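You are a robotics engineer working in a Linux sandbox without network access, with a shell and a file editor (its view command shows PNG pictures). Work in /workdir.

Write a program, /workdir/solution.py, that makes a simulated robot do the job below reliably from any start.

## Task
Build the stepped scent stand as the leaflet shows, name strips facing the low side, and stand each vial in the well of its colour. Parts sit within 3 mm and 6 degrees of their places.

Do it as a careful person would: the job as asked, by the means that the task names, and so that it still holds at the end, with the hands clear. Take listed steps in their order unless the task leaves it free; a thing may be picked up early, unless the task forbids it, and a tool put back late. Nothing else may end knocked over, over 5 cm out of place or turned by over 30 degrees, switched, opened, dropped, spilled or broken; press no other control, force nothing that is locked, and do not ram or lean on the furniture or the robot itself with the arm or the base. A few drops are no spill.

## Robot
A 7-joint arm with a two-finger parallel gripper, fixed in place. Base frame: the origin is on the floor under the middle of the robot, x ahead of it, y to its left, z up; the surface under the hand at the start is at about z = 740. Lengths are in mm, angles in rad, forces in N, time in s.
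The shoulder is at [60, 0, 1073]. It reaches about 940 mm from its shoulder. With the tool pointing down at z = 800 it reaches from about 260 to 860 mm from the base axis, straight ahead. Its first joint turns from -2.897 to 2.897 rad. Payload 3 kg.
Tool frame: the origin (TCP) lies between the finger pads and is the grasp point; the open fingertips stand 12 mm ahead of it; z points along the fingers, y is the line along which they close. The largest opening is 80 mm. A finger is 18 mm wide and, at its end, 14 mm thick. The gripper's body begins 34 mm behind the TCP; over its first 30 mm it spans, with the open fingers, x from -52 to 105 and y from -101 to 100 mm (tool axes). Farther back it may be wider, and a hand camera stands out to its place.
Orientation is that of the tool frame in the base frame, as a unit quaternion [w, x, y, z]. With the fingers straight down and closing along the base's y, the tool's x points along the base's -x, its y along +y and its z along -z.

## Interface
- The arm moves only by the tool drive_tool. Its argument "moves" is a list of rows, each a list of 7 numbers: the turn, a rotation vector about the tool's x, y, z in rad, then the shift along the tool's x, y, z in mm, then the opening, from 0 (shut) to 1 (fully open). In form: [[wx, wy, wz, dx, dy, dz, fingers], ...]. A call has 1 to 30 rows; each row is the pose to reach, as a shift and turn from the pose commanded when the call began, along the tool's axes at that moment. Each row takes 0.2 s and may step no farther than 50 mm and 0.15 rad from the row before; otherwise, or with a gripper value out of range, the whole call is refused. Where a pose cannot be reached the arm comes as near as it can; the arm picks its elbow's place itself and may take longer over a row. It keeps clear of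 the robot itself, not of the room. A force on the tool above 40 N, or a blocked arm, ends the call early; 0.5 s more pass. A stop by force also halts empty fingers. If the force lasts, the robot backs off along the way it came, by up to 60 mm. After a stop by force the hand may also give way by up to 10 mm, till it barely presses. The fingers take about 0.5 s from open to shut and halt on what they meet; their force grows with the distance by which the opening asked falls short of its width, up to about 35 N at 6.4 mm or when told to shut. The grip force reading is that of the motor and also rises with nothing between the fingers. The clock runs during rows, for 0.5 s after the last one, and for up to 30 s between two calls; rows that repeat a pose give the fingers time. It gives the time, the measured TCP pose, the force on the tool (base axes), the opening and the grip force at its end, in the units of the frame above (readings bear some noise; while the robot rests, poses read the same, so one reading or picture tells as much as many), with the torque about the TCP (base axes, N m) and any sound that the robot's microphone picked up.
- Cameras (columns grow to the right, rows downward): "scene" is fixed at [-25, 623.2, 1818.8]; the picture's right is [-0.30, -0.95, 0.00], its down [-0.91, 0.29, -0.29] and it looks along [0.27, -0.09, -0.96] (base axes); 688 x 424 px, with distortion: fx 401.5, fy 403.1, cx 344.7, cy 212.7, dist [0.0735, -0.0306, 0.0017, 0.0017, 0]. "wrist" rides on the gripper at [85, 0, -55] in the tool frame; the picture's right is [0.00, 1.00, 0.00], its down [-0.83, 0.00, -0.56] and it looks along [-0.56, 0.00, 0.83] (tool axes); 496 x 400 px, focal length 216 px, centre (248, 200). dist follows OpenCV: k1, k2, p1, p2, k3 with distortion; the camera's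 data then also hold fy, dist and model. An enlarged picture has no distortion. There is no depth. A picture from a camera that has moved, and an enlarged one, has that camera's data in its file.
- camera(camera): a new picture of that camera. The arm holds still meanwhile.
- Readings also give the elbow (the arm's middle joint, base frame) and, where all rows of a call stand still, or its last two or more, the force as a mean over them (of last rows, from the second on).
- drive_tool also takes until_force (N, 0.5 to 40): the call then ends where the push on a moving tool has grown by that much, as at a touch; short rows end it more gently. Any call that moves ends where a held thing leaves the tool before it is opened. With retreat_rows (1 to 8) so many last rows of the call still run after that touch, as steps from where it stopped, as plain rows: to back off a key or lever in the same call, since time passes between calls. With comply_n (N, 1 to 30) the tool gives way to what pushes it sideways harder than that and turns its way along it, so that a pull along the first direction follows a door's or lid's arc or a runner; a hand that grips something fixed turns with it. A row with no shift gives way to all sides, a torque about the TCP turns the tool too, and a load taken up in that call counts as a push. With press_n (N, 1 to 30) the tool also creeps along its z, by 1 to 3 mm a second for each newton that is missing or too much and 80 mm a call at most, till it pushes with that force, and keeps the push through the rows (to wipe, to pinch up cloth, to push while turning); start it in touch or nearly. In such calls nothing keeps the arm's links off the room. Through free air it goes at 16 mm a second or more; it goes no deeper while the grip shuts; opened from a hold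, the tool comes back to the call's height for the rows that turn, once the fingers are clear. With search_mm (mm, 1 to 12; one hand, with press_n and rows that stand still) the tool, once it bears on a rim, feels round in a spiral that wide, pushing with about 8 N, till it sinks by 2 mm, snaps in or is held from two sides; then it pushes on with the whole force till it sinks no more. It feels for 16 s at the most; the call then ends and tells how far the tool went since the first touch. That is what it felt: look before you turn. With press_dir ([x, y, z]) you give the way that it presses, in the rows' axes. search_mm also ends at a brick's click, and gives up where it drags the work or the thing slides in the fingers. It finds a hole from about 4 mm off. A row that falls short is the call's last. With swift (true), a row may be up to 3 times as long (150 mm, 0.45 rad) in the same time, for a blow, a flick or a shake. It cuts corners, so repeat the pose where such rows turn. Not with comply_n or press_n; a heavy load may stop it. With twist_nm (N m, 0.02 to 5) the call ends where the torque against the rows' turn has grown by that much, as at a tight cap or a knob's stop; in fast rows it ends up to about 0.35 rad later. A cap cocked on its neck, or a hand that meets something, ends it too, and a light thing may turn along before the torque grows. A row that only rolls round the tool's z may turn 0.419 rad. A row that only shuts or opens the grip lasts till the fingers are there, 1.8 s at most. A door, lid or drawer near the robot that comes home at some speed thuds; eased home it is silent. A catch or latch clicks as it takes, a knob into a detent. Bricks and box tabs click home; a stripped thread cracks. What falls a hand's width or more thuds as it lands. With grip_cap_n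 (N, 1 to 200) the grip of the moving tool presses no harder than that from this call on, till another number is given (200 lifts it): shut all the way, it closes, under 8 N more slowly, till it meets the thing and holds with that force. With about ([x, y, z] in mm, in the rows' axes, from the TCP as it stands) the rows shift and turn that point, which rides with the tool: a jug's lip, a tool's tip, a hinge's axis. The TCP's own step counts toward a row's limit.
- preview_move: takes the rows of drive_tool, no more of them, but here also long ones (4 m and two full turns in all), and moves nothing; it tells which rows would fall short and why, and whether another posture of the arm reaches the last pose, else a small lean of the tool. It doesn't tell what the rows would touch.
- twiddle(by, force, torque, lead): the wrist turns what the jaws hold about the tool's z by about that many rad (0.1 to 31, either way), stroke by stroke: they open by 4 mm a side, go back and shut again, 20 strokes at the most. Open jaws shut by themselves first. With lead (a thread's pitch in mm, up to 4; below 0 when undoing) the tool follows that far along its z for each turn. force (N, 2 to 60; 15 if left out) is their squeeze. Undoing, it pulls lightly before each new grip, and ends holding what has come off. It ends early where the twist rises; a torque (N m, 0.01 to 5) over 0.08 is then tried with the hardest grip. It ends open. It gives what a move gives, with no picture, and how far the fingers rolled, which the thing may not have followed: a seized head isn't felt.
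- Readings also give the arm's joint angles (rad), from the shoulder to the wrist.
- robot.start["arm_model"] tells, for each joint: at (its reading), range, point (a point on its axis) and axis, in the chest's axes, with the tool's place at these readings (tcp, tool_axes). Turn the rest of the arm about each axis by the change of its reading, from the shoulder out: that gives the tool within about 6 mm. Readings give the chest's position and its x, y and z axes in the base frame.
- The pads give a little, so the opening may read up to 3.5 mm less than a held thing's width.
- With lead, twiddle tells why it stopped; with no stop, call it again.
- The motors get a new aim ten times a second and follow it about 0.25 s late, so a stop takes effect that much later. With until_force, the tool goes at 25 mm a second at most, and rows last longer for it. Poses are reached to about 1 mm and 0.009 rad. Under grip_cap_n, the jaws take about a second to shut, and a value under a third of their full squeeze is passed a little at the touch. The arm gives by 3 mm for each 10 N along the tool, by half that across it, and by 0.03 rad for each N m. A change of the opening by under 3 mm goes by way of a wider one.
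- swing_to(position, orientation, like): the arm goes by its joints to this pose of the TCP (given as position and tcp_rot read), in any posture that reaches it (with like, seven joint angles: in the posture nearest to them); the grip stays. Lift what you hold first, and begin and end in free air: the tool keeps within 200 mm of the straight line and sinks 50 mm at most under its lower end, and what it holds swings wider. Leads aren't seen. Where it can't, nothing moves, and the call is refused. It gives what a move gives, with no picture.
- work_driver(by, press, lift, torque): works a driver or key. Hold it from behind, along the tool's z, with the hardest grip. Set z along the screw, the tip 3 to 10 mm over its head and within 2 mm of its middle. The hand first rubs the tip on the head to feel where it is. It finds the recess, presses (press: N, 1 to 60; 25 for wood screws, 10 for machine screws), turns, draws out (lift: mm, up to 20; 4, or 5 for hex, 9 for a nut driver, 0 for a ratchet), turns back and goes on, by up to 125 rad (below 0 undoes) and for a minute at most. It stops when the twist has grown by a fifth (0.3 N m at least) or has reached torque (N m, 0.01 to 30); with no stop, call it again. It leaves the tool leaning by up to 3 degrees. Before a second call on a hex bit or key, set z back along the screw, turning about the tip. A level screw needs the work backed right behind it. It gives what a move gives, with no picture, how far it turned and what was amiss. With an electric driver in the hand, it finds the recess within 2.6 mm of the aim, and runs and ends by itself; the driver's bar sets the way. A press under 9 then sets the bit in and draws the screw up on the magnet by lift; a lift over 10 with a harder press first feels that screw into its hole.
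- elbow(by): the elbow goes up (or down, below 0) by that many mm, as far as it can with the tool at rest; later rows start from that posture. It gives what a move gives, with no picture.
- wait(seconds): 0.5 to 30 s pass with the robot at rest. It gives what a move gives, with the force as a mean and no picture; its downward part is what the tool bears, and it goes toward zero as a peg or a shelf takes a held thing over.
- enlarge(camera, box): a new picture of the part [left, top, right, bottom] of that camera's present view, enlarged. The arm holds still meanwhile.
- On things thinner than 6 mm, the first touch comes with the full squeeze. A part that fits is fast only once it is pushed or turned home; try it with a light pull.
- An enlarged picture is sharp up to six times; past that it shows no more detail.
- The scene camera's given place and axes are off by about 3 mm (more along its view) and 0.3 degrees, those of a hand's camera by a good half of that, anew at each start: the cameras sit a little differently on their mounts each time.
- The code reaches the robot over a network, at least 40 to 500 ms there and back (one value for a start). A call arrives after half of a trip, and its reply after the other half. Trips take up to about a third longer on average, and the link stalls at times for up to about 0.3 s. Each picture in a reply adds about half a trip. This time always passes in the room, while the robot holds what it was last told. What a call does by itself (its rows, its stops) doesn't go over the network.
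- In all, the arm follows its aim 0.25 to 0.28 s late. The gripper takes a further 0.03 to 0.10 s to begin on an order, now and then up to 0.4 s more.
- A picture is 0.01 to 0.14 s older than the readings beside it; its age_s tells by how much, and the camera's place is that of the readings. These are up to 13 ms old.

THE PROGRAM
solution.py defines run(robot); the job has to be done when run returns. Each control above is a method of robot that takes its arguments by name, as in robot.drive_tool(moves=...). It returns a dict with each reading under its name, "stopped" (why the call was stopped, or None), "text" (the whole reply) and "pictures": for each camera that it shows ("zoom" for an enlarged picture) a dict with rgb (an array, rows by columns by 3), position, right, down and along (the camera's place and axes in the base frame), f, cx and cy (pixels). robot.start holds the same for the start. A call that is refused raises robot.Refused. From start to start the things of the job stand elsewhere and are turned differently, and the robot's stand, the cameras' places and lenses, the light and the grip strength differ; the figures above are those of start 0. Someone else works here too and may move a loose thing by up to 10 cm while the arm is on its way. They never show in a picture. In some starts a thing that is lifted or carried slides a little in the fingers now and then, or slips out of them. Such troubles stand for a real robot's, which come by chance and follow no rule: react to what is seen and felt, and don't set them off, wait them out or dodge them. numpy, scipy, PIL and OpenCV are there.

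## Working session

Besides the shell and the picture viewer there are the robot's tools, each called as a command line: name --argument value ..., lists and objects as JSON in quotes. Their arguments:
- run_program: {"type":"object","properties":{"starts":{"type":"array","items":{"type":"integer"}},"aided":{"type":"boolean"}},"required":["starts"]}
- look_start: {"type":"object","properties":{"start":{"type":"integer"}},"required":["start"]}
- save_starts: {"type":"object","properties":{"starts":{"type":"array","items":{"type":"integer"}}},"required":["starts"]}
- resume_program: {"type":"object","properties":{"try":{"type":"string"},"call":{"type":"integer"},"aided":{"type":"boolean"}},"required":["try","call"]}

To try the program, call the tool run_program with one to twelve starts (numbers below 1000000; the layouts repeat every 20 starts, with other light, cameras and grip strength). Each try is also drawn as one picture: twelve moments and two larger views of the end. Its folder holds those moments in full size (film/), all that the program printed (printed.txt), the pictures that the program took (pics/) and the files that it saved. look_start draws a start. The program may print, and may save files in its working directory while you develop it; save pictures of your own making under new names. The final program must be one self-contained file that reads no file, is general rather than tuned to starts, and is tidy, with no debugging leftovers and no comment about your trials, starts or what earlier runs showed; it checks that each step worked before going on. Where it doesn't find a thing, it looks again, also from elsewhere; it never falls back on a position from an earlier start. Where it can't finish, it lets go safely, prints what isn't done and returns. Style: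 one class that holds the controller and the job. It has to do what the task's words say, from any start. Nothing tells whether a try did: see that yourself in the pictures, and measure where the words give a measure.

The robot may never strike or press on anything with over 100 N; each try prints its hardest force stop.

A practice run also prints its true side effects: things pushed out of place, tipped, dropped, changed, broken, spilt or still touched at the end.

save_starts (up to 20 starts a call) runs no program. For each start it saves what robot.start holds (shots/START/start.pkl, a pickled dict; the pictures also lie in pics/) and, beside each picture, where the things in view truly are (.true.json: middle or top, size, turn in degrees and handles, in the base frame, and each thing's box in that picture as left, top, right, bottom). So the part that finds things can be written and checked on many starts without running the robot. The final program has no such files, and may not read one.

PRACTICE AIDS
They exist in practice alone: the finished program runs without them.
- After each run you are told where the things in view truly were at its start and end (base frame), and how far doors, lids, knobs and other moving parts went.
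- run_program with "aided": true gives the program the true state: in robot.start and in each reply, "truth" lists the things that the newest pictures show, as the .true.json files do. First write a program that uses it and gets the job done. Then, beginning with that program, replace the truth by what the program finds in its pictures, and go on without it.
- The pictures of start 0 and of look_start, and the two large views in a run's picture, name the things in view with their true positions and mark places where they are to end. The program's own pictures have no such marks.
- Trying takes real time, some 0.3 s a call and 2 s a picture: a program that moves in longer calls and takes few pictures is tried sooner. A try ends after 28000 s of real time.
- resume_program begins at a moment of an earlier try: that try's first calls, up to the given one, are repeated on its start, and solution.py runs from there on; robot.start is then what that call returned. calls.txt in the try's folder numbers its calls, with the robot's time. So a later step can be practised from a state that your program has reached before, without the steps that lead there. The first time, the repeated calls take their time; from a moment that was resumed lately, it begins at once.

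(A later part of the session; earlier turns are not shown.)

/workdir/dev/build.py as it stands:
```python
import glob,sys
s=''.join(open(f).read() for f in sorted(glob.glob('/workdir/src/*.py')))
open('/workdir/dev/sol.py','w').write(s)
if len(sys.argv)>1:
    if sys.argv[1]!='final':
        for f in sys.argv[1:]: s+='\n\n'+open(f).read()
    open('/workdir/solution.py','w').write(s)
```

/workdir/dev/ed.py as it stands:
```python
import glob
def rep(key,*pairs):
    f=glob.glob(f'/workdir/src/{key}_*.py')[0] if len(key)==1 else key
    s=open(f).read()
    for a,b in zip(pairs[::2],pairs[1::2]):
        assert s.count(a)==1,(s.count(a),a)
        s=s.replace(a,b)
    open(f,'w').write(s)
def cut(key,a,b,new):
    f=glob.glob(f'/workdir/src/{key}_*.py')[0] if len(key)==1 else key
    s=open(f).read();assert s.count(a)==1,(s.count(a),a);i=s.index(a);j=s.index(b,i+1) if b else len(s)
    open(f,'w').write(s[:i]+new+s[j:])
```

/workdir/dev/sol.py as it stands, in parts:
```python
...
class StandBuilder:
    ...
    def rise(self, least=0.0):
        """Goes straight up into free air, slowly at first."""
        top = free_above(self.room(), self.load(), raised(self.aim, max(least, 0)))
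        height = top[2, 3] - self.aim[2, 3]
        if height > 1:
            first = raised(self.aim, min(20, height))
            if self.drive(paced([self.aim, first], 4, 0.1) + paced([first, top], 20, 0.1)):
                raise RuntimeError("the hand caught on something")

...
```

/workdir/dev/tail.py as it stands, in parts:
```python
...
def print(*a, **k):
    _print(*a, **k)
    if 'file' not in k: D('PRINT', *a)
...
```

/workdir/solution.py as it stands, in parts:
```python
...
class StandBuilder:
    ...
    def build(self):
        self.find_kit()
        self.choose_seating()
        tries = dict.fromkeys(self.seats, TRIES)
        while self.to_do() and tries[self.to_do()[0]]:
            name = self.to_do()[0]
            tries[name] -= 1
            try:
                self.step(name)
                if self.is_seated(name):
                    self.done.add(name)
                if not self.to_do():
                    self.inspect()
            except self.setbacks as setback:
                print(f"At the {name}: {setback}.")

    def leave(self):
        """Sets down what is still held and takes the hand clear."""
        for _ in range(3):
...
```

View /workdir/view/a.png

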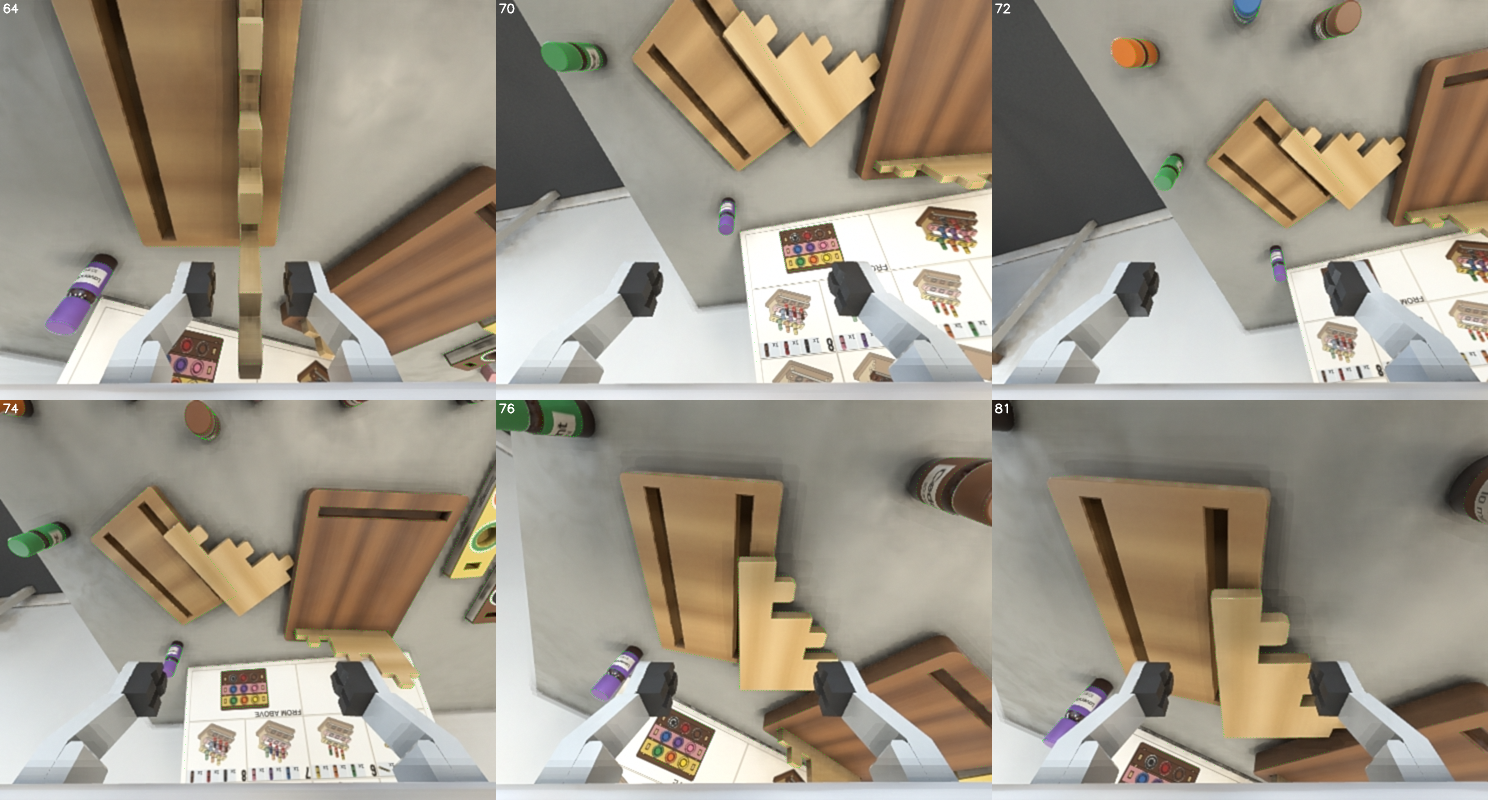

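```bash
cd /workdir/dev && PYTHONPATH=. python3 - <<'E'
from ed import *
rep('f','"the hand caught on something"','"the arm was stopped on its way up"')
E
cd ..; cat src/a_geometry.py src/b_arm.py src/e_plan.py
```

```text
"""Builds the stepped scent stand and stands each vial in the well of its colour.

Lengths are in mm and angles in rad. A pose is a 4 x 4 matrix. A part's frame has its
origin under the middle of its foot; in the stand's frame the low side is -y.
"""
from contextlib import suppress
from functools import lru_cache
from itertools import islice, product
from types import SimpleNamespace as Record

import cv2
import numpy as np
from scipy import fft, ndimage
from scipy.optimize import linear_sum_assignment
from scipy.spatial import ConvexHull
from scipy.spatial.transform import Rotation

DEG = np.pi / 180
X, Y, Z = np.eye(3)


# ---------------------------------------------------------------- poses and solids

def pose(shift=(0, 0, 0), turn=(0, 0, 0)):
    out = np.eye(4)
    out[:3, :3] = cv2.Rodrigues(np.array(turn, float))[0]
    out[:3, 3] = shift
    return out


def inverse(frame):
    out = np.eye(4)
    out[:3, :3] = frame[:3, :3].T
    out[:3, 3] = -frame[:3, 3] @ frame[:3, :3]
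    return out


def apply(frame, points):
    return np.asarray(points) @ frame[:3, :3].T + frame[:3, 3]


def raised(frame, height):
    return pose(height * Z) @ frame


def turn_of(frame):
    return Rotation.from_matrix(frame[:3, :3]).as_rotvec()


def nudge(twist, centre):
    """The motion that turns by twist[3:] about centre and then shifts by twist[:3]."""
    return pose(centre + twist[:3], twist[3:]) @ pose(-centre)


def norm(vectors):
    return np.linalg.norm(vectors, axis=-1)


def unit(vectors):
    return vectors / (norm(vectors)[..., None] + 1e-12)


def wrap(angle, middle=0.0):
    return (angle - middle + np.pi) % (2 * np.pi) - np.pi + middle


def corners(xs, ys, zs):
    return list(product(xs, ys, zs))


def circle(radius, z, x=0.0, sides=24):
    angles = np.arange(sides) * 2 * np.pi / sides
    return [(x + radius * np.cos(a), radius * np.sin(a), z) for a in angles]


def line(a, b, trim=1.5, pitch=3.0):
    """Samples of an edge that a picture shows: rows of point and direction."""
    a, b = np.array(a, float), np.array(b, float)
    way = unit(b - a)
    count = int((norm(b - a) - 2 * trim) / pitch) + 2
    return np.hstack([np.linspace(a + trim * way, b - trim * way, count), [way] * count])


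def loop(points, **how):
    return np.vstack([line(a, b, **how) for a, b in zip(points, np.roll(points, 1, 0))])


def rectangle(x, half_x, half_y, z, **how):
    return loop([(x + i * half_x, k * half_y, z) for i, k in ((1, 1), (-1, 1), (-1, -1), (1, -1))],
                **how)


def ring(radius, z, x=0.0, sides=32):
    points = np.array(circle(radius, z, x, sides))
    return np.hstack([points, np.cross(Z, points - (x, 0, z)) / radius])


def body(*lumps, pitch=5.0):
    """A union of convex lumps, each given by its corners: their planes and test points."""
    planes, first, points = [], [], []
    for lump in lumps:
        hull = ConvexHull(np.array(lump, float))
        faces, face_of = np.unique(hull.equations.round(5) + 0.0, axis=0, return_inverse=True)
        first.append(sum(map(len, planes)))
        planes.append(faces)
        points.append([hull.points.mean(0)])
        for i, k in product(range(len(hull.simplices)), range(3)):
            if face_of.flat[i] < face_of.flat[hull.neighbors[i, k]]:
                a, b = hull.points[np.delete(hull.simplices[i], k)]
                points.append(np.linspace(a, b, int(norm(b - a) / pitch) + 2))
    points = np.unique(np.vstack(points).round(2), axis=0)
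    centre = (points.min(0) + points.max(0)) / 2
    return Record(planes=np.vstack(planes), first=first, points=points, centre=centre,
                  radius=norm(points - centre).max(), lumps=[np.array(c, float) for c in lumps])


def outside(solid, points):
    """How far points lie outside a body, at least; negative inside."""
    heights = solid.planes[:, :3] @ points.T + solid.planes[:, 3:]
    return np.min([lump.max(0) for lump in np.split(heights, solid.first[1:])], axis=0)


def gap(a, pose_a, b, pose_b, enough):
    """The distance between two bodies, told only up to `enough`."""
    least = enough
    b_in_a = inverse(pose_a) @ pose_b
    if norm(apply(b_in_a, b.centre) - a.centre) > a.radius + b.radius + enough:
        return least
    for solid, other, frame in ((a, b, b_in_a), (b, a, inverse(b_in_a))):
        points = apply(frame, other.points)
        points = points[norm(points - solid.centre) < solid.radius + enough]
        if len(points):
            least = min(least, outside(solid, points).min())
    return least


def hides(solid, frame, eye, points):
    """Which points the body hides from the eye."""
    back = inverse(frame)
    normals, offsets = solid.planes[:, :3], solid.planes[:, 3:] + 0.5
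    at_point = normals @ apply(back, points).T + offsets
    slope = normals @ apply(back, eye)[:, None] + offsets - at_point + 1e-9
    crossing = -at_point / slope
    hidden = np.zeros(len(points), bool)
    for enters, leaves in zip(np.split(np.where(slope < 0, crossing, 0), solid.first[1:]),
                              np.split(np.where(slope > 0, crossing, 1), solid.first[1:])):
        hidden |= enters.max(0).clip(0) < leaves.min(0).clip(None, 1)
    return hidden


# ---------------------------------------------------------------- the robot

UPPER_ARM, FOREARM, FOREARM_BEND = 326.6, 392.8, 12.1 * DEG
WRIST_BACK, WRIST_SIDE = 207.0, 88.0
FULL_OPENING = 80.0

HAND = body(corners((-19, 19), (-101, 101), [-34]) + corners((-32, 32), (-104, 104), [-100]),
            corners((-52, -20), (-18, 18), (-84, -42)),
            corners((74, 106), (-16, 16), (-80, -46)),
            corners([30], (-8, 8), (-102, -86)) + corners([80], (-8, 8), (-82, -64)),
            corners((-42, 42), (-94, 106), (-136, -100)),
            circle(50, -100, sides=10) + circle(50, -290, sides=10), pitch=12)
WRIST = body(corners((-300, 55), (-125, 125), (-58, 58)), pitch=25)
PADS = Record(drums=[], body=body(HAND.lumps[0]), edges=np.vstack([  # of the open fingers
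    line(np.multiply(a, (1, side, 1)), np.multiply(b, (1, side, 1)), trim=0, pitch=1)
    for side in (-1, 1)
    for a, b in (((9, 42, 9.1), (9, 48, 9.1)), ((9, 49.3, -4), (9, 49.3, 7)),
                 ((7, 48.1, -5.6), (-7, 48.1, -5.6)), ((-9, 42, -5.6), (-9, 47, -5.6)))]))
POINTING_DOWN = pose(turn=np.pi * Y)


@lru_cache
def fingers(opening):
    lumps = []
    for side in (-1, 1):
        def section(half_x, inner, outer, z):
            return corners((-half_x, half_x), side * (opening / 2 + np.array([inner, outer])), [z])
        knuckle = section(9.5, 0, 16, -9)
        lumps += [section(6.5, 0, 14, 12) + section(9, 0, 14, 9.5) + knuckle,
                  knuckle + section(11, 10, 26.5, -24) + section(11, 8, 26.5, -36)]
    return body(*lumps)


def tilt_of(tool):
    return np.arccos(np.clip(-tool[2, 2], -1, 1))


def posture(shoulder, tool):
    """The arm at a tool pose, elbow up: spare reach, wrist angles and the wrist's pose."""
    axis = tool[:3, 2]
    knuckle = tool[:3, 3] - WRIST_BACK * axis - shoulder
    forearm = unit(knuckle)
    for _ in range(5):
        outward = unit(forearm - (forearm @ axis) * axis)
        wrist = knuckle - WRIST_SIDE * outward
        span, ahead = norm(wrist), unit(wrist * (1, 1, 0))
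        cosine = (span ** 2 + FOREARM ** 2 - UPPER_ARM ** 2) / (2 * span * FOREARM)
        dip = np.arccos(min(cosine, 1)) - np.arcsin(wrist[2] / span)
        forearm = ahead * np.cos(dip + FOREARM_BEND) - Z * np.sin(dip + FOREARM_BEND)
    frame = pose(shoulder + wrist, np.arctan2(ahead[1], ahead[0]) * Z) @ pose(turn=dip * Y)
    return Record(spare=UPPER_ARM + FOREARM - span, wrist=frame,
                  twist=np.arccos(np.clip(np.cross(outward, axis) @ frame[:3, 1], -1, 1)),
                  bend=np.arctan2(forearm @ outward, forearm @ axis),
                  roll=wrap(np.arctan2(outward @ tool[:3, 1], -outward @ tool[:3, 0]), -45 * DEG))


def to_polar(shoulder, tool):
    """A tool pose as bearing, distance and height from the shoulder, roll, and lean (two)."""
    x, y, _ = tool[:3, 3] - shoulder
    bearing = np.arctan2(y, x)
    lean = unit(np.cross(-tool[2, :3], Z)) * tilt_of(tool)
    upright = tool @ pose(turn=-lean)
    roll = bearing - np.arctan2(-upright[1, 0], -upright[0, 0])
    return np.array([bearing, np.hypot(x, y), tool[2, 3],
                     wrap(roll, posture(shoulder, tool).roll), *lean[:2]])


def from_polar(shoulder, polar, spare=-np.inf):
    """The tool pose of polar values, drawn in as far as needed to keep some spare reach."""
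    bearing, distance, height, roll, *lean = polar
    ahead = np.array([np.cos(bearing), np.sin(bearing), 0])
    tool = pose((*shoulder[:2], height) + distance * ahead, (bearing - roll) * Z)
    tool = tool @ POINTING_DOWN @ pose(turn=(*lean, 0))
    for _ in range(4):
        lack = spare - posture(shoulder, tool).spare
        if lack < 0.2:
            break
        tool[:3, 3] -= lack * ahead
    return tool


def paced(poses, stride, swing):
    """Poses along a path, at most a stride and a swing apart, easing in and out."""
    moves = [(b[:3, 3] - a[:3, 3], turn_of(inverse(a) @ b)) for a, b in zip(poses, poses[1:])]
    marks = np.cumsum([0] + [max(norm(s) / stride, norm(t) / swing, 1e-6) for s, t in moves])
    count = int(np.ceil(marks[-1])) + (2 if marks[-1] * stride > 10 and stride > 5 else 0)
    steps = np.minimum(np.arange(1, count + 1), np.arange(count, 0, -1)).clip(0, 3)
    out = []
    for at in np.interp(np.cumsum(steps) / steps.sum() * marks[-1], marks, range(len(marks))):
        i = min(int(at), len(moves) - 1)
        out.append(pose(moves[i][0] * (at - i)) @ poses[i] @ pose(turn=moves[i][1] * (at - i)))
    return out


# ---------------------------------------------------------------- planning

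TAKING_PLAYS, LEAVING_PLAYS = (24, 14, 8), (12, 7)
STEEPEST = 62 * DEG  # lean of the tool
EASY, AWKWARD = 10.0, 20.0  # costs of a move
BERTH, LOW_THINGS, CEILING = 15.0, 65.0, 400.0  # for travel: distance kept, heights over the table
POLAR_STEP = (0.025, 18, 18, 0.12, 0.1, 0.1)


def strain(arm, slack):
    """What a posture costs; infinite where a joint comes too near its limit."""
    off_middle = abs(arm.roll + 45 * DEG)
    margins = arm.spare - 3, arm.bend / DEG - 12, 100 - arm.twist / DEG, 150 - off_middle / DEG
    if min(margins) < -2 * slack:
        return np.inf
    return ((max(0, 35 - arm.spare) / 15) ** 2 + (max(0, 10 - arm.spare) / 2) ** 2
            + (arm.twist / 0.8) ** 2 + (max(0, off_middle - 125 * DEG) / 0.3) ** 2
            + 0.1 * abs(arm.roll))


def clearance(solid, frame, obstacles, floor, enough):
    """A body's distance from the table and the obstacles, told only up to `enough`."""
    return min([enough, apply(frame, solid.points)[:, 2].min() - floor]
               + [gap(solid, frame, *obstacle, enough) for obstacle in obstacles])


def stance(room, place, twins, grasp, plays, limit=np.inf, slack=0.0):
    """The cheapest way to have the hand round a part at a place, or None.

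    room holds the shoulder, the table's height and the obstacles; twins are the turns that
    leave the part as it is; plays are how far the fingers may open beyond it, the best first;
    slack is how much of the margins may be used up.
    """
    options = [(twin, place @ twin @ grasp.pose) for twin in twins]
    options = [(twin, tool, posture(room.shoulder, tool)) for twin, tool in options
               if tilt_of(tool) < STEEPEST + 2 * slack * DEG and (tilt_of(tool) / 0.4) ** 2 < limit]
    best = None
    for twin, tool, arm in sorted(options, key=lambda option: strain(option[2], slack)):
        cost = strain(arm, slack) + (tilt_of(tool) / 0.4) ** 2 + tilt_of(tool) / 0.5
        if cost >= limit:
            continue
        hand = clearance(HAND, tool, room.obstacles, room.floor, 15)
        cost += ((15 - hand) / 4) ** 2
        if hand < 3 - slack or cost >= limit:
            continue
        if clearance(WRIST, arm.wrist, room.obstacles, room.floor, 15) < 15:
            continue
        for play in plays:
            opening = round(grasp.width + play)
            tips = clearance(fingers(opening), tool, room.obstacles, room.floor - 5, 6)
            total = cost + ((6 - tips) / 1.5) ** 2 + (plays[0] - play) / 8
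            if tips > 1.5 - slack and total < limit:
                best, limit = Record(tool=tool, twin=twin, opening=opening, cost=total), total
            if tips >= 6:
                break
    return best


def choose_grasp(room, shape, start, goal, enough=0.0):
    """The cheapest move (or one cheap enough) that takes a part from start to goal, or None."""
    best, limit = None, np.inf
    for grasp in sorted(shape.grasps, key=lambda one: one.cost + 6 * tilt_of(start @ one.pose)):
        left = limit - grasp.cost
        take = stance(room, start, shape.twins, grasp, TAKING_PLAYS, left)
        put = take and stance(room, goal, shape.twins, grasp, LEAVING_PLAYS, left - take.cost)
        if put:
            limit = grasp.cost + take.cost + put.cost
            best = Record(grasp=grasp, take=take, put=put, goal=goal, cost=limit, drags=False)
        if limit <= enough:
            break
    return best


def rests_from(shape, place):
    """The ways to rest that one grasp can turn a part into, the nearest first."""
    def offers(frame, grasp):
        return any(tilt_of(frame @ twin @ grasp.pose) < STEEPEST for twin in shape.twins)

    grasps = [grasp for grasp in shape.grasps if offers(place, grasp)]
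    rests = [rest for rest in shape.rests + shape.perches if any(offers(rest, g) for g in grasps)]
    return sorted(rests, key=lambda rest: -rest[2, :3] @ place[2, :3])


def choose_drag(room, start, goal):
    """A move that draws a shelf nearer under the fingertips, till it can be gripped, or None."""
    pressed = Record(body=SHELF.body, twins=SHELF.twins, grasps=SHELF.presses)
    inward = unit((room.shoulder - start[:3, 3]) * (1, 1, 0))
    ways = [apply(pose(turn=angle * DEG * Z), inward) for angle in (0, -30, 30, -60, 60)]
    for distance in range(20, 161, 20):
        ways = [way for way in ways if clearance(
            SHELF.body, pose((distance + 10) * way) @ start, room.obstacles, -np.inf, 5) >= 5]
        for way in ways:
            onward = choose_grasp(room, SHELF, pose(distance * way) @ start, goal, EASY)
            move = (onward and onward.cost < AWKWARD
                    and choose_grasp(room, pressed, start, pose((distance + 10) * way) @ start))
            if move:
                move.drags = True
                return move
    return None


def is_free(room, load, tool, berth):
    """Whether the load (bodies with their poses in the tool's frame) may travel at a pose."""
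    solids = [(solid, tool @ frame) for solid, frame in load]
    solids.append((WRIST, posture(room.shoulder, tool).wrist))
    return all(clearance(*solid, room.obstacles, room.floor + LOW_THINGS, berth) >= berth
               for solid in solids)


def free_above(room, load, tool):
    """The lowest pose straight above a tool pose from which the load may set out."""
    while not is_free(room, load, tool, BERTH + 5) and tool[2, 3] < room.floor + CEILING:
        tool = raised(tool, 10)
    return tool


def route(room, load, start, end):
    """The lowest free path between two free poses, round the shoulder and upright, or None."""
    ends = np.array([to_polar(room.shoulder, start), to_polar(room.shoulder, end)])
    spare = min([25] + [posture(room.shoulder, tool).spare for tool in (start, end)])
    lowest = ends[:, 2].max()
    heights = np.arange(lowest, max(lowest + 1, room.floor + CEILING), 20)
    for height, farthest in product(heights, (np.inf, ends[:, 1].min(), 500)):
        lifted = ends.copy()
        lifted[:, 2] = height
        upright = lifted * (1, 1, 1, 1, 0, 0)
        upright[:, 1] = upright[:, 1].clip(None, farthest)
        stops = [ends[0], lifted[0], *upright, lifted[1], ends[1]]
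        if norm(turn_of(inverse(start) @ end)) < 0.4 and farthest == np.inf:
            del stops[2:4]
        path = [start]
        for polar in [a + (b - a) * share for a, b in zip(stops, stops[1:]) for share in
                      np.linspace(0, 1, int(np.ceil(norm((b - a) / POLAR_STEP))) + 1)[1:]]:
            path.append(from_polar(room.shoulder, polar, spare))
            if not is_free(room, load, path[-1], BERTH):
                break
        else:
            return path + [end]
    return None
```

```bash
cd /workdir/dev && PYTHONPATH=. python3 - <<'E'
from ed import *
rep('f','''        except self.setbacks as setback:
            print(f"Stopped: {setback}.")
        finally:
            self.leave()
''','''        except Exception as trouble:  # whatever it is, the hand has to end empty and clear
            print(f"Stopped: {trouble!r}.")
        self.leave()
''')
E
cd ..; python3 dev/build.py final; cp solution.py dev/keep/final1.py; python3 -c "import solution"; awk 'length>100' solution.py | wc -l; python3 -m pyflakes solution.py 2>&1 | head; grep -n "open(\|pickle\|truth\|print(" solution.py; md5sum solution.py
```

```text
0
python3.13: No module named pyflakes
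1746:                print(f"At the {name}: {setback}.")
1765:            print(f"Stopped: {trouble!r}.")
1768:        print(f"Not done: {left}." if left else "The stand is built and filled.")
307ecb3ef9510b6f9ce9de76f4c21140  solution.py
```

run_program --starts '[200,201,202,203,204,205,206,207,208,209]'

```text
start 200: the program ran to its end; ended at 590 s after 376 calls; force stops 0; side effects: none; picture: runs/036_start200/film.png
truly, at the start (base frame, mm): slotted base middle [425.0, 536.0, 751.0], turned 52.0 degrees; stepped cheek middle [571.0, 470.0, 799.0], turned -49.0 degrees; stepped cheek middle [613.0, 422.0, 799.0], turned -49.0 degrees; base note shelf middle [175.0, 742.0, 748.0], turned 59.0 degrees; brown scent vial middle [533.0, 245.0, 772.0], turned -130.0 degrees; red scent vial middle [421.0, 316.0, 772.0], turned 63.0 degrees; black scent vial middle [243.0, 491.0, 772.0], turned -18.0 degrees; heart note shelf middle [45.0, 799.0, 748.0], turned -111.0 degrees; pink scent vial middle [635.0, 349.0, 772.0], turned 64.0 degrees; purple scent vial middle [491.0, 267.0, 772.0], turned -28.0 degrees; blue scent vial middle [561.0, 280.0, 772.0], turned 102.0 degrees; top note shelf middle [309.0, 662.0, 748.0], turned 38.0 degrees; yellow scent vial middle [723.0, 375.0, 772.0], turned -34.0 degrees; orange scent vial middle [368.0, 362.0, 772.0], turned -95.0 degrees; green scent vial middle [625.0, 282.0, 772.0], turned -109.0 degrees; cheek rack middle [592.0, 446.0, 749.0], turned -49.0 degrees
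truly, at the end (base frame, mm): slotted base middle [425.0, 536.0, 751.0], turned 52.0 degrees; stepped cheek middle [481.0, 609.0, 805.0], turned 52.0 degrees; stepped cheek middle [369.0, 463.0, 805.0], turned 52.0 degrees; base note shelf middle [464.0, 506.0, 784.0], turned 52.0 degrees; brown scent vial middle [433.0, 465.0, 813.0], turned 177.0 degrees; red scent vial middle [464.0, 506.0, 813.0], turned 10.0 degrees; black scent vial middle [496.0, 548.0, 813.0], turned 109.0 degrees; heart note shelf middle [426.0, 536.0, 818.0], turned 52.0 degrees; pink scent vial middle [395.0, 495.0, 847.0], turned -4.0 degrees; purple scent vial middle [426.0, 536.0, 847.0], turned -81.0 degrees; blue scent vial middle [458.0, 577.0, 847.0], turned 35.0 degrees; top note shelf middle [386.0, 567.0, 852.0], turned 52.0 degrees; yellow scent vial middle [354.0, 527.0, 881.0], turned 4.0 degrees; orange scent vial middle [386.0, 568.0, 881.0], turned -75.0 degrees; green scent vial middle [418.0, 609.0, 881.0], turned -86.0 degrees; cheek rack middle [592.0, 446.0, 749.0], turned -49.0 degrees
truly, parts that move: gift box right front ear turns from 90 (shut) to 0 (open) degrees: 0 at the start, 0 to 0 on the way, 0 at the end
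The stand is built and filled.

start 201: the program ran to its end; ended at 743 s after 426 calls; force stops 0; side effects: none; picture: runs/036_start201/film.png
truly, at the start (base frame, mm): slotted base middle [638.0, 276.0, 751.0], turned -49.0 degrees; stepped cheek middle [840.0, 160.0, 799.0], turned -29.0 degrees; stepped cheek middle [896.0, 129.0, 799.0], turned -29.0 degrees; base note shelf middle [429.0, 444.0, 748.0], turned 41.0 degrees; brown scent vial middle [748.0, -44.0, 772.0], turned 59.0 degrees; red scent vial middle [510.0, 156.0, 772.0], turned -129.0 degrees; black scent vial middle [804.0, -77.0, 772.0], turned -29.0 degrees; heart note shelf middle [357.0, 567.0, 748.0], turned -142.0 degrees; pink scent vial middle [747.0, 22.0, 772.0], turned 117.0 degrees; purple scent vial middle [687.0, 5.0, 772.0], turned 40.0 degrees; blue scent vial middle [831.0, -26.0, 772.0], turned -5.0 degrees; top note shelf middle [482.0, 375.0, 748.0], turned 39.0 degrees; yellow scent vial middle [802.0, 314.0, 772.0], turned 107.0 degrees; orange scent vial middle [615.0, 75.0, 772.0], turned -82.0 degrees; green scent vial middle [448.0, 213.0, 772.0], turned 162.0 degrees
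truly, at the end (base frame, mm): slotted base middle [638.0, 276.0, 751.0], turned -49.0 degrees; stepped cheek middle [578.0, 346.0, 805.0], turned 131.0 degrees; stepped cheek middle [698.0, 207.0, 805.0], turned 131.0 degrees; base note shelf middle [676.0, 308.0, 784.0], turned 131.0 degrees; brown scent vial middle [710.0, 269.0, 813.0], turned 69.0 degrees; red scent vial middle [675.0, 308.0, 813.0], turned -10.0 degrees; black scent vial middle [642.0, 347.0, 813.0], turned -168.0 degrees; heart note shelf middle [639.0, 276.0, 818.0], turned 131.0 degrees; pink scent vial middle [673.0, 237.0, 847.0], turned 158.0 degrees; purple scent vial middle [638.0, 276.0, 847.0], turned 80.0 degrees; blue scent vial middle [605.0, 316.0, 847.0], turned 35.0 degrees; top note shelf middle [601.0, 244.0, 852.0], turned 131.0 degrees; yellow scent vial middle [635.0, 205.0, 881.0], turned 133.0 degrees; orange scent vial middle [601.0, 244.0, 881.0], turned -87.0 degrees; green scent vial middle [567.0, 284.0, 881.0], turned 157.0 degrees; cheek rack middle [868.0, 145.0, 749.0], turned -29.0 degrees
At the second cheek: the hand has no room to set the second cheek down.
At the second cheek: the hand has no room to set the second cheek down.
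At the second cheek: the hand has no room to set the second cheek down.
The stand is built and filled.

start 202: the program ran to its end; ended at 642 s after 406 calls; force stops 0; side effects: none; picture: runs/036_start202/film.png
truly, at the start (base frame, mm): slotted base middle [436.0, 414.0, 751.0], turned 53.0 degrees; stepped cheek middle [594.0, 258.0, 799.0], turned -46.0 degrees; stepped cheek middle [639.0, 212.0, 799.0], turned -46.0 degrees; base note shelf middle [249.0, 580.0, 748.0], turned 51.0 degrees; brown scent vial middle [547.0, 41.0, 772.0], turned -119.0 degrees; red scent vial middle [296.0, 273.0, 772.0], turned -17.0 degrees; black scent vial middle [160.0, 429.0, 772.0], turned -105.0 degrees; heart note shelf middle [46.0, 630.0, 748.0], turned -123.0 degrees; pink scent vial middle [478.0, 111.0, 772.0], turned -146.0 degrees; purple scent vial middle [378.0, 235.0, 772.0], turned -50.0 degrees; blue scent vial middle [464.0, 7.0, 772.0], turned -132.0 degrees; top note shelf middle [305.0, 487.0, 748.0], turned 44.0 degrees; yellow scent vial middle [566.0, 311.0, 772.0], turned 167.0 degrees; orange scent vial middle [621.0, 109.0, 772.0], turned -94.0 degrees; green scent vial middle [560.0, -12.0, 772.0], turned 143.0 degrees
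truly, at the end (base frame, mm): slotted base middle [436.0, 414.0, 751.0], turned 53.0 degrees; stepped cheek middle [381.0, 341.0, 805.0], turned 53.0 degrees; stepped cheek middle [491.0, 488.0, 805.0], turned 53.0 degrees; base note shelf middle [476.0, 385.0, 784.0], turned 53.0 degrees; brown scent vial middle [444.0, 344.0, 813.0], turned -141.0 degrees; red scent vial middle [476.0, 385.0, 813.0], turned -70.0 degrees; black scent vial middle [506.0, 427.0, 813.0], turned 158.0 degrees; heart note shelf middle [437.0, 414.0, 818.0], turned 53.0 degrees; pink scent vial middle [406.0, 373.0, 847.0], turned 160.0 degrees; purple scent vial middle [437.0, 415.0, 847.0], turned -147.0 degrees; blue scent vial middle [468.0, 456.0, 847.0], turned -168.0 degrees; top note shelf middle [396.0, 445.0, 852.0], turned 53.0 degrees; yellow scent vial middle [365.0, 404.0, 881.0], turned -171.0 degrees; orange scent vial middle [396.0, 445.0, 881.0], turned -56.0 degrees; green scent vial middle [427.0, 487.0, 881.0], turned -150.0 degrees; cheek rack middle [617.0, 235.0, 749.0], turned -46.0 degrees
At the second cheek: not seen where it was: second cheek.
The stand is built and filled.

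start 203: the program ran to its end; ended at 737 s after 392 calls; force stops 0; side effects: none; picture: runs/036_start203/film.png
truly, at the start (base frame, mm): slotted base middle [494.0, 567.0, 751.0], turned -142.0 degrees; stepped cheek middle [615.0, 363.0, 799.0], turned -17.0 degrees; stepped cheek middle [676.0, 345.0, 799.0], turned -17.0 degrees; base note shelf middle [328.0, 716.0, 748.0], turned 46.0 degrees; brown scent vial middle [484.0, 308.0, 772.0], turned 101.0 degrees; red scent vial middle [377.0, 397.0, 772.0], turned 65.0 degrees; black scent vial middle [304.0, 482.0, 772.0], turned 131.0 degrees; heart note shelf middle [237.0, 841.0, 748.0], turned 7.0 degrees; pink scent vial middle [431.0, 325.0, 772.0], turned 138.0 degrees; purple scent vial middle [784.0, 440.0, 772.0], turned -21.0 degrees; blue scent vial middle [509.0, 232.0, 772.0], turned 48.0 degrees; top note shelf middle [314.0, 602.0, 748.0], turned 45.0 degrees; yellow scent vial middle [466.0, 210.0, 772.0], turned 128.0 degrees; orange scent vial middle [587.0, 156.0, 772.0], turned 88.0 degrees; green scent vial middle [695.0, 220.0, 772.0], turned 177.0 degrees; cheek rack middle [645.0, 354.0, 749.0], turned -17.0 degrees
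truly, at the end (base frame, mm): slotted base middle [494.0, 567.0, 751.0], turned -142.0 degrees; stepped cheek middle [421.0, 511.0, 805.0], turned 38.0 degrees; stepped cheek middle [566.0, 624.0, 805.0], turned 38.0 degrees; base note shelf middle [524.0, 529.0, 784.0], turned 38.0 degrees; brown scent vial middle [483.0, 497.0, 813.0], turned 34.0 degrees; red scent vial middle [524.0, 529.0, 813.0], turned -18.0 degrees; black scent vial middle [565.0, 561.0, 813.0], turned -129.0 degrees; heart note shelf middle [494.0, 568.0, 818.0], turned 38.0 degrees; pink scent vial middle [454.0, 536.0, 847.0], turned 55.0 degrees; purple scent vial middle [494.0, 568.0, 847.0], turned 77.0 degrees; blue scent vial middle [535.0, 599.0, 847.0], turned -20.0 degrees; top note shelf middle [463.0, 607.0, 852.0], turned 38.0 degrees; yellow scent vial middle [422.0, 576.0, 881.0], turned 151.0 degrees; orange scent vial middle [463.0, 608.0, 881.0], turned 127.0 degrees; green scent vial middle [504.0, 640.0, 881.0], turned -144.0 degrees; cheek rack middle [645.0, 354.0, 749.0], turned -17.0 degrees
truly, parts that move: gift box right front ear turns from 90 (shut) to 0 (open) degrees: 0 at the start, 0 to 0 on the way, 0 at the end; gift box right back ear turns from 90 (shut) to 0 (open) degrees: 0 at the start, 0 to 0 on the way, 0 at the end; gift box right side turns from 90 (shut) to 0 (open) degrees: 0 at the start, 0 to 0 on the way, 0 at the end
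The stand is built and filled.

start 204: the program ran to its end; ended at 623 s after 403 calls; force stops 0; side effects: none; picture: runs/036_start204/film.png
truly, at the start (base frame, mm): slotted base middle [259.0, 484.0, 751.0], turned -51.0 degrees; stepped cheek middle [417.0, 349.0, 799.0], turned -45.0 degrees; stepped cheek middle [462.0, 303.0, 799.0], turned -45.0 degrees; base note shelf middle [148.0, 761.0, 748.0], turned 46.0 degrees; brown scent vial middle [203.0, 299.0, 772.0], turned -162.0 degrees; red scent vial middle [278.0, 275.0, 772.0], turned 104.0 degrees; black scent vial middle [126.0, 405.0, 772.0], turned 141.0 degrees; heart note shelf middle [29.0, 778.0, 748.0], turned 65.0 degrees; pink scent vial middle [546.0, 293.0, 772.0], turned -165.0 degrees; purple scent vial middle [376.0, 554.0, 772.0], turned -47.0 degrees; blue scent vial middle [342.0, 223.0, 772.0], turned -101.0 degrees; top note shelf middle [123.0, 618.0, 748.0], turned 47.0 degrees; yellow scent vial middle [477.0, 243.0, 772.0], turned 155.0 degrees; orange scent vial middle [255.0, 228.0, 772.0], turned 6.0 degrees; green scent vial middle [157.0, 359.0, 772.0], turned 149.0 degrees; cheek rack middle [439.0, 326.0, 749.0], turned -45.0 degrees
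truly, at the end (base frame, mm): slotted base middle [259.0, 484.0, 751.0], turned -51.0 degrees; stepped cheek middle [317.0, 412.0, 805.0], turned 129.0 degrees; stepped cheek middle [202.0, 555.0, 805.0], turned 129.0 degrees; base note shelf middle [298.0, 514.0, 784.0], turned 129.0 degrees; brown scent vial middle [331.0, 473.0, 813.0], turned 132.0 degrees; red scent vial middle [298.0, 513.0, 813.0], turned 173.0 degrees; black scent vial middle [266.0, 554.0, 813.0], turned -15.0 degrees; heart note shelf middle [259.0, 483.0, 818.0], turned 129.0 degrees; pink scent vial middle [293.0, 443.0, 847.0], turned -153.0 degrees; purple scent vial middle [259.0, 484.0, 847.0], turned -68.0 degrees; blue scent vial middle [226.0, 524.0, 847.0], turned 103.0 degrees; top note shelf middle [220.0, 452.0, 852.0], turned 129.0 degrees; yellow scent vial middle [252.0, 412.0, 881.0], turned -166.0 degrees; orange scent vial middle [219.0, 453.0, 881.0], turned 45.0 degrees; green scent vial middle [187.0, 493.0, 881.0], turned 157.0 degrees; cheek rack middle [439.0, 326.0, 749.0], turned -45.0 degrees
The stand is built and filled.

start 205: the program ran to its end; ended at 727 s after 396 calls; force stops 0; side effects: none; picture: runs/036_start205/film.png
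truly, at the start (base frame, mm): slotted base middle [602.0, 417.0, 751.0], turned 145.0 degrees; stepped cheek middle [776.0, 307.0, 799.0], turned -27.0 degrees; stepped cheek middle [833.0, 278.0, 799.0], turned -27.0 degrees; base note shelf middle [356.0, 554.0, 748.0], turned -124.0 degrees; brown scent vial middle [543.0, 210.0, 772.0], turned -117.0 degrees; red scent vial middle [584.0, 94.0, 772.0], turned -81.0 degrees; black scent vial middle [655.0, 112.0, 772.0], turned 159.0 degrees; heart note shelf middle [276.0, 675.0, 748.0], turned -109.0 degrees; pink scent vial middle [842.0, 141.0, 772.0], turned -171.0 degrees; purple scent vial middle [497.0, 320.0, 772.0], turned -54.0 degrees; blue scent vial middle [659.0, 172.0, 772.0], turned -155.0 degrees; top note shelf middle [431.0, 504.0, 748.0], turned 42.0 degrees; yellow scent vial middle [916.0, 242.0, 772.0], turned 165.0 degrees; orange scent vial middle [447.0, 367.0, 772.0], turned -124.0 degrees; green scent vial middle [606.0, 203.0, 772.0], turned 86.0 degrees
truly, at the end (base frame, mm): slotted base middle [602.0, 417.0, 751.0], turned 145.0 degrees; stepped cheek middle [677.0, 364.0, 805.0], turned -35.0 degrees; stepped cheek middle [527.0, 470.0, 805.0], turned -35.0 degrees; base note shelf middle [574.0, 377.0, 784.0], turned -35.0 degrees; brown scent vial middle [532.0, 406.0, 813.0], turned 118.0 degrees; red scent vial middle [573.0, 377.0, 813.0], turned 170.0 degrees; black scent vial middle [616.0, 348.0, 813.0], turned 48.0 degrees; heart note shelf middle [603.0, 418.0, 818.0], turned -35.0 degrees; pink scent vial middle [559.0, 448.0, 847.0], turned -117.0 degrees; purple scent vial middle [603.0, 418.0, 847.0], turned 179.0 degrees; blue scent vial middle [645.0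, 388.0, 847.0], turned 80.0 degrees; top note shelf middle [631.0, 458.0, 852.0], turned -35.0 degrees; yellow scent vial middle [588.0, 489.0, 881.0], turned 85.0 degrees; orange scent vial middle [632.0, 459.0, 881.0], turned -130.0 degrees; green scent vial middle [674.0, 429.0, 881.0], turned 110.0 degrees; leaflet middle [736.0, 684.0, 873.0], turned -51.0 degrees
The stand is built and filled.

start 206: the program ran to its end; ended at 755 s after 483 calls; force stops 0; side effects: none; picture: runs/036_start206/film.png
truly, at the start (base frame, mm): slotted base middle [472.0, 501.0, 751.0], turned -45.0 degrees; stepped cheek middle [674.0, 448.0, 799.0], turned -61.0 degrees; stepped cheek middle [705.0, 392.0, 799.0], turned -61.0 degrees; base note shelf middle [278.0, 712.0, 748.0], turned 38.0 degrees; brown scent vial middle [314.0, 485.0, 772.0], turned -132.0 degrees; red scent vial middle [601.0, 630.0, 772.0], turned 136.0 degrees; black scent vial middle [755.0, 332.0, 772.0], turned 10.0 degrees; heart note shelf middle [164.0, 739.0, 748.0], turned -148.0 degrees; pink scent vial middle [391.0, 336.0, 772.0], turned -168.0 degrees; purple scent vial middle [527.0, 314.0, 772.0], turned 108.0 degrees; blue scent vial middle [584.0, 229.0, 772.0], turned -92.0 degrees; top note shelf middle [328.0, 614.0, 748.0], turned -151.0 degrees; yellow scent vial middle [574.0, 125.0, 772.0], turned -25.0 degrees; orange scent vial middle [648.0, 178.0, 772.0], turned 7.0 degrees; green scent vial middle [636.0, 567.0, 772.0], turned -103.0 degrees
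truly, at the end (base frame, mm): slotted base middle [472.0, 501.0, 751.0], turned -45.0 degrees; stepped cheek middle [537.0, 435.0, 805.0], turned 135.0 degrees; stepped cheek middle [407.0, 566.0, 805.0], turned 135.0 degrees; base note shelf middle [508.0, 535.0, 784.0], turned 135.0 degrees; brown scent vial middle [544.0, 498.0, 813.0], turned -40.0 degrees; red scent vial middle [508.0, 535.0, 813.0], turned -43.0 degrees; black scent vial middle [470.0, 572.0, 813.0], turned -145.0 degrees; heart note shelf middle [472.0, 500.0, 818.0], turned 135.0 degrees; pink scent vial middle [510.0, 464.0, 847.0], turned -168.0 degrees; purple scent vial middle [472.0, 501.0, 847.0], turned 77.0 degrees; blue scent vial middle [435.0, 537.0, 847.0], turned 162.0 degrees; top note shelf middle [437.0, 466.0, 852.0], turned 135.0 degrees; yellow scent vial middle [474.0, 429.0, 881.0], turned 4.0 degrees; orange scent vial middle [437.0, 466.0, 881.0], turned 36.0 degrees; green scent vial middle [400.0, 503.0, 881.0], turned -88.0 degrees; cheek rack middle [689.0, 420.0, 749.0], turned -61.0 degrees
At the second cheek: the second cheek does not go in.
At the first cheek: the first cheek does not go in.
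At the blue vial: the blue vial slipped out.
The stand is built and filled.

start 207: the program ran to its end; ended at 735 s after 411 calls; force stops 0; side effects: none; picture: runs/036_start207/film.png
truly, at the start (base frame, mm): slotted base middle [474.0, 317.0, 751.0], turned 36.0 degrees; stepped cheek middle [759.0, 247.0, 799.0], turned -36.0 degrees; stepped cheek middle [811.0, 209.0, 799.0], turned -36.0 degrees; base note shelf middle [351.0, 537.0, 748.0], turned 45.0 degrees; brown scent vial middle [683.0, 114.0, 772.0], turned -68.0 degrees; red scent vial middle [747.0, 80.0, 772.0], turned -35.0 degrees; black scent vial middle [590.0, 26.0, 772.0], turned 59.0 degrees; heart note shelf middle [272.0, 617.0, 748.0], turned -156.0 degrees; pink scent vial middle [664.0, 299.0, 772.0], turned 171.0 degrees; purple scent vial middle [551.0, 481.0, 772.0], turned 109.0 degrees; blue scent vial middle [709.0, 4.0, 772.0], turned 127.0 degrees; top note shelf middle [401.0, 458.0, 748.0], turned 43.0 degrees; yellow scent vial middle [587.0, 216.0, 772.0], turned 103.0 degrees; orange scent vial middle [898.0, 181.0, 772.0], turned 105.0 degrees; green scent vial middle [655.0, 442.0, 772.0], turned -60.0 degrees
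truly, at the end (base frame, mm): slotted base middle [475.0, 317.0, 751.0], turned 36.0 degrees; stepped cheek middle [399.0, 264.0, 805.0], turned 35.0 degrees; stepped cheek middle [550.0, 370.0, 805.0], turned 35.0 degrees; base note shelf middle [503.0, 277.0, 784.0], turned 35.0 degrees; brown scent vial middle [460.0, 247.0, 813.0], turned 58.0 degrees; red scent vial middle [503.0, 277.0, 813.0], turned 91.0 degrees; black scent vial middle [546.0, 307.0, 813.0], turned 26.0 degrees; heart note shelf middle [474.0, 317.0, 818.0], turned 35.0 degrees; pink scent vial middle [432.0, 287.0, 847.0], turned 86.0 degrees; purple scent vial middle [474.0, 318.0, 847.0], turned -66.0 degrees; blue scent vial middle [517.0, 347.0, 847.0], turned 72.0 degrees; top note shelf middle [446.0, 358.0, 852.0], turned 35.0 degrees; yellow scent vial middle [404.0, 328.0, 881.0], turned 123.0 degrees; orange scent vial middle [446.0, 358.0, 881.0], turned -70.0 degrees; green scent vial middle [488.0, 388.0, 881.0], turned -70.0 degrees; cheek rack middle [785.0, 228.0, 749.0], turned -36.0 degrees
At the heart note shelf: the heart note shelf slipped out.
The stand is built and filled.

start 208: the program ran to its end; ended at 635 s after 427 calls; force stops 0; side effects: none; picture: runs/036_start208/film.png
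truly, at the start (base frame, mm): slotted base middle [577.0, 390.0, 751.0], turned 53.0 degrees; stepped cheek middle [749.0, 270.0, 799.0], turned -31.0 degrees; stepped cheek middle [804.0, 237.0, 799.0], turned -31.0 degrees; base note shelf middle [358.0, 547.0, 748.0], turned 54.0 degrees; brown scent vial middle [525.0, 206.0, 772.0], turned 86.0 degrees; red scent vial middle [668.0, -28.0, 772.0], turned 103.0 degrees; black scent vial middle [338.0, 303.0, 772.0], turned -93.0 degrees; heart note shelf middle [240.0, 662.0, 748.0], turned -146.0 degrees; pink scent vial middle [450.0, 290.0, 772.0], turned -169.0 degrees; purple scent vial middle [694.0, 14.0, 772.0], turned -22.0 degrees; blue scent vial middle [392.0, 282.0, 772.0], turned 145.0 degrees; top note shelf middle [441.0, 507.0, 748.0], turned 49.0 degrees; yellow scent vial middle [443.0, 234.0, 772.0], turned 44.0 degrees; orange scent vial middle [615.0, 174.0, 772.0], turned -60.0 degrees; green scent vial middle [346.0, 395.0, 772.0], turned -113.0 degrees; votive middle [98.0, 677.0, 754.0], turned -45.0 degrees
truly, at the end (base frame, mm): slotted base middle [577.0, 390.0, 751.0], turned 53.0 degrees; stepped cheek middle [522.0, 317.0, 805.0], turned 53.0 degrees; stepped cheek middle [632.0, 464.0, 805.0], turned 53.0 degrees; base note shelf middle [617.0, 361.0, 784.0], turned 53.0 degrees; brown scent vial middle [585.0, 319.0, 813.0], turned 79.0 degrees; red scent vial middle [616.0, 361.0, 813.0], turned 82.0 degrees; black scent vial middle [647.0, 402.0, 813.0], turned -175.0 degrees; heart note shelf middle [578.0, 391.0, 818.0], turned 53.0 degrees; pink scent vial middle [547.0, 349.0, 847.0], turned -101.0 degrees; purple scent vial middle [578.0, 391.0, 847.0], turned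 -74.0 degrees; blue scent vial middle [609.0, 432.0, 847.0], turned 63.0 degrees; top note shelf middle [537.0, 421.0, 852.0], turned 53.0 degrees; yellow scent vial middle [506.0, 380.0, 881.0], turned 51.0 degrees; orange scent vial middle [538.0, 421.0, 881.0], turned -37.0 degrees; green scent vial middle [568.0, 463.0, 881.0], turned -137.0 degrees; cheek rack middle [777.0, 253.0, 749.0], turned -31.0 degrees
At the green vial: the green vial slipped out.
The stand is built and filled.

start 209: the program ran to its end; ended at 720 s after 460 calls; force stops 0; side effects: none; picture: runs/036_start209/film.png
truly, at the start (base frame, mm): slotted base middle [710.0, 393.0, 751.0], turned 44.0 degrees; stepped cheek middle [799.0, 270.0, 799.0], turned -35.0 degrees; stepped cheek middle [852.0, 233.0, 799.0], turned -35.0 degrees; base note shelf middle [481.0, 561.0, 748.0], turned 57.0 degrees; brown scent vial middle [703.0, 129.0, 772.0], turned -171.0 degrees; red scent vial middle [843.0, 78.0, 772.0], turned -59.0 degrees; black scent vial middle [633.0, 143.0, 772.0], turned 120.0 degrees; heart note shelf middle [395.0, 679.0, 748.0], turned -112.0 degrees; pink scent vial middle [575.0, 188.0, 772.0], turned 10.0 degrees; purple scent vial middle [922.0, 163.0, 772.0], turned 116.0 degrees; blue scent vial middle [716.0, 60.0, 772.0], turned 37.0 degrees; top note shelf middle [573.0, 504.0, 748.0], turned -136.0 degrees; yellow scent vial middle [542.0, 347.0, 772.0], turned 164.0 degrees; orange scent vial middle [767.0, 103.0, 772.0], turned -4.0 degrees; green scent vial middle [584.0, 245.0, 772.0], turned 23.0 degrees
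truly, at the end (base frame, mm): slotted base middle [710.0, 393.0, 751.0], turned 44.0 degrees; stepped cheek middle [644.0, 329.0, 805.0], turned -136.0 degrees; stepped cheek middle [777.0, 456.0, 805.0], turned -136.0 degrees; base note shelf middle [676.0, 429.0, 784.0], turned -136.0 degrees; brown scent vial middle [714.0, 464.0, 813.0], turned 131.0 degrees; red scent vial middle [677.0, 429.0, 813.0], turned -104.0 degrees; black scent vial middle [639.0, 393.0, 813.0], turned 74.0 degrees; heart note shelf middle [710.0, 393.0, 818.0], turned -136.0 degrees; pink scent vial middle [748.0, 430.0, 847.0], turned 143.0 degrees; purple scent vial middle [711.0, 394.0, 847.0], turned 55.0 degrees; blue scent vial middle [673.0, 358.0, 847.0], turned 171.0 degrees; top note shelf middle [745.0, 357.0, 852.0], turned -136.0 degrees; yellow scent vial middle [783.0, 394.0, 881.0], turned 161.0 degrees; orange scent vial middle [745.0, 357.0, 881.0], turned 11.0 degrees; green scent vial middle [708.0, 321.0, 881.0], turned 22.0 degrees; leaflet middle [814.0, 662.0, 873.0], turned -43.0 degrees
At the first cheek: the first cheek does not go in.
The stand is built and filled.
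```

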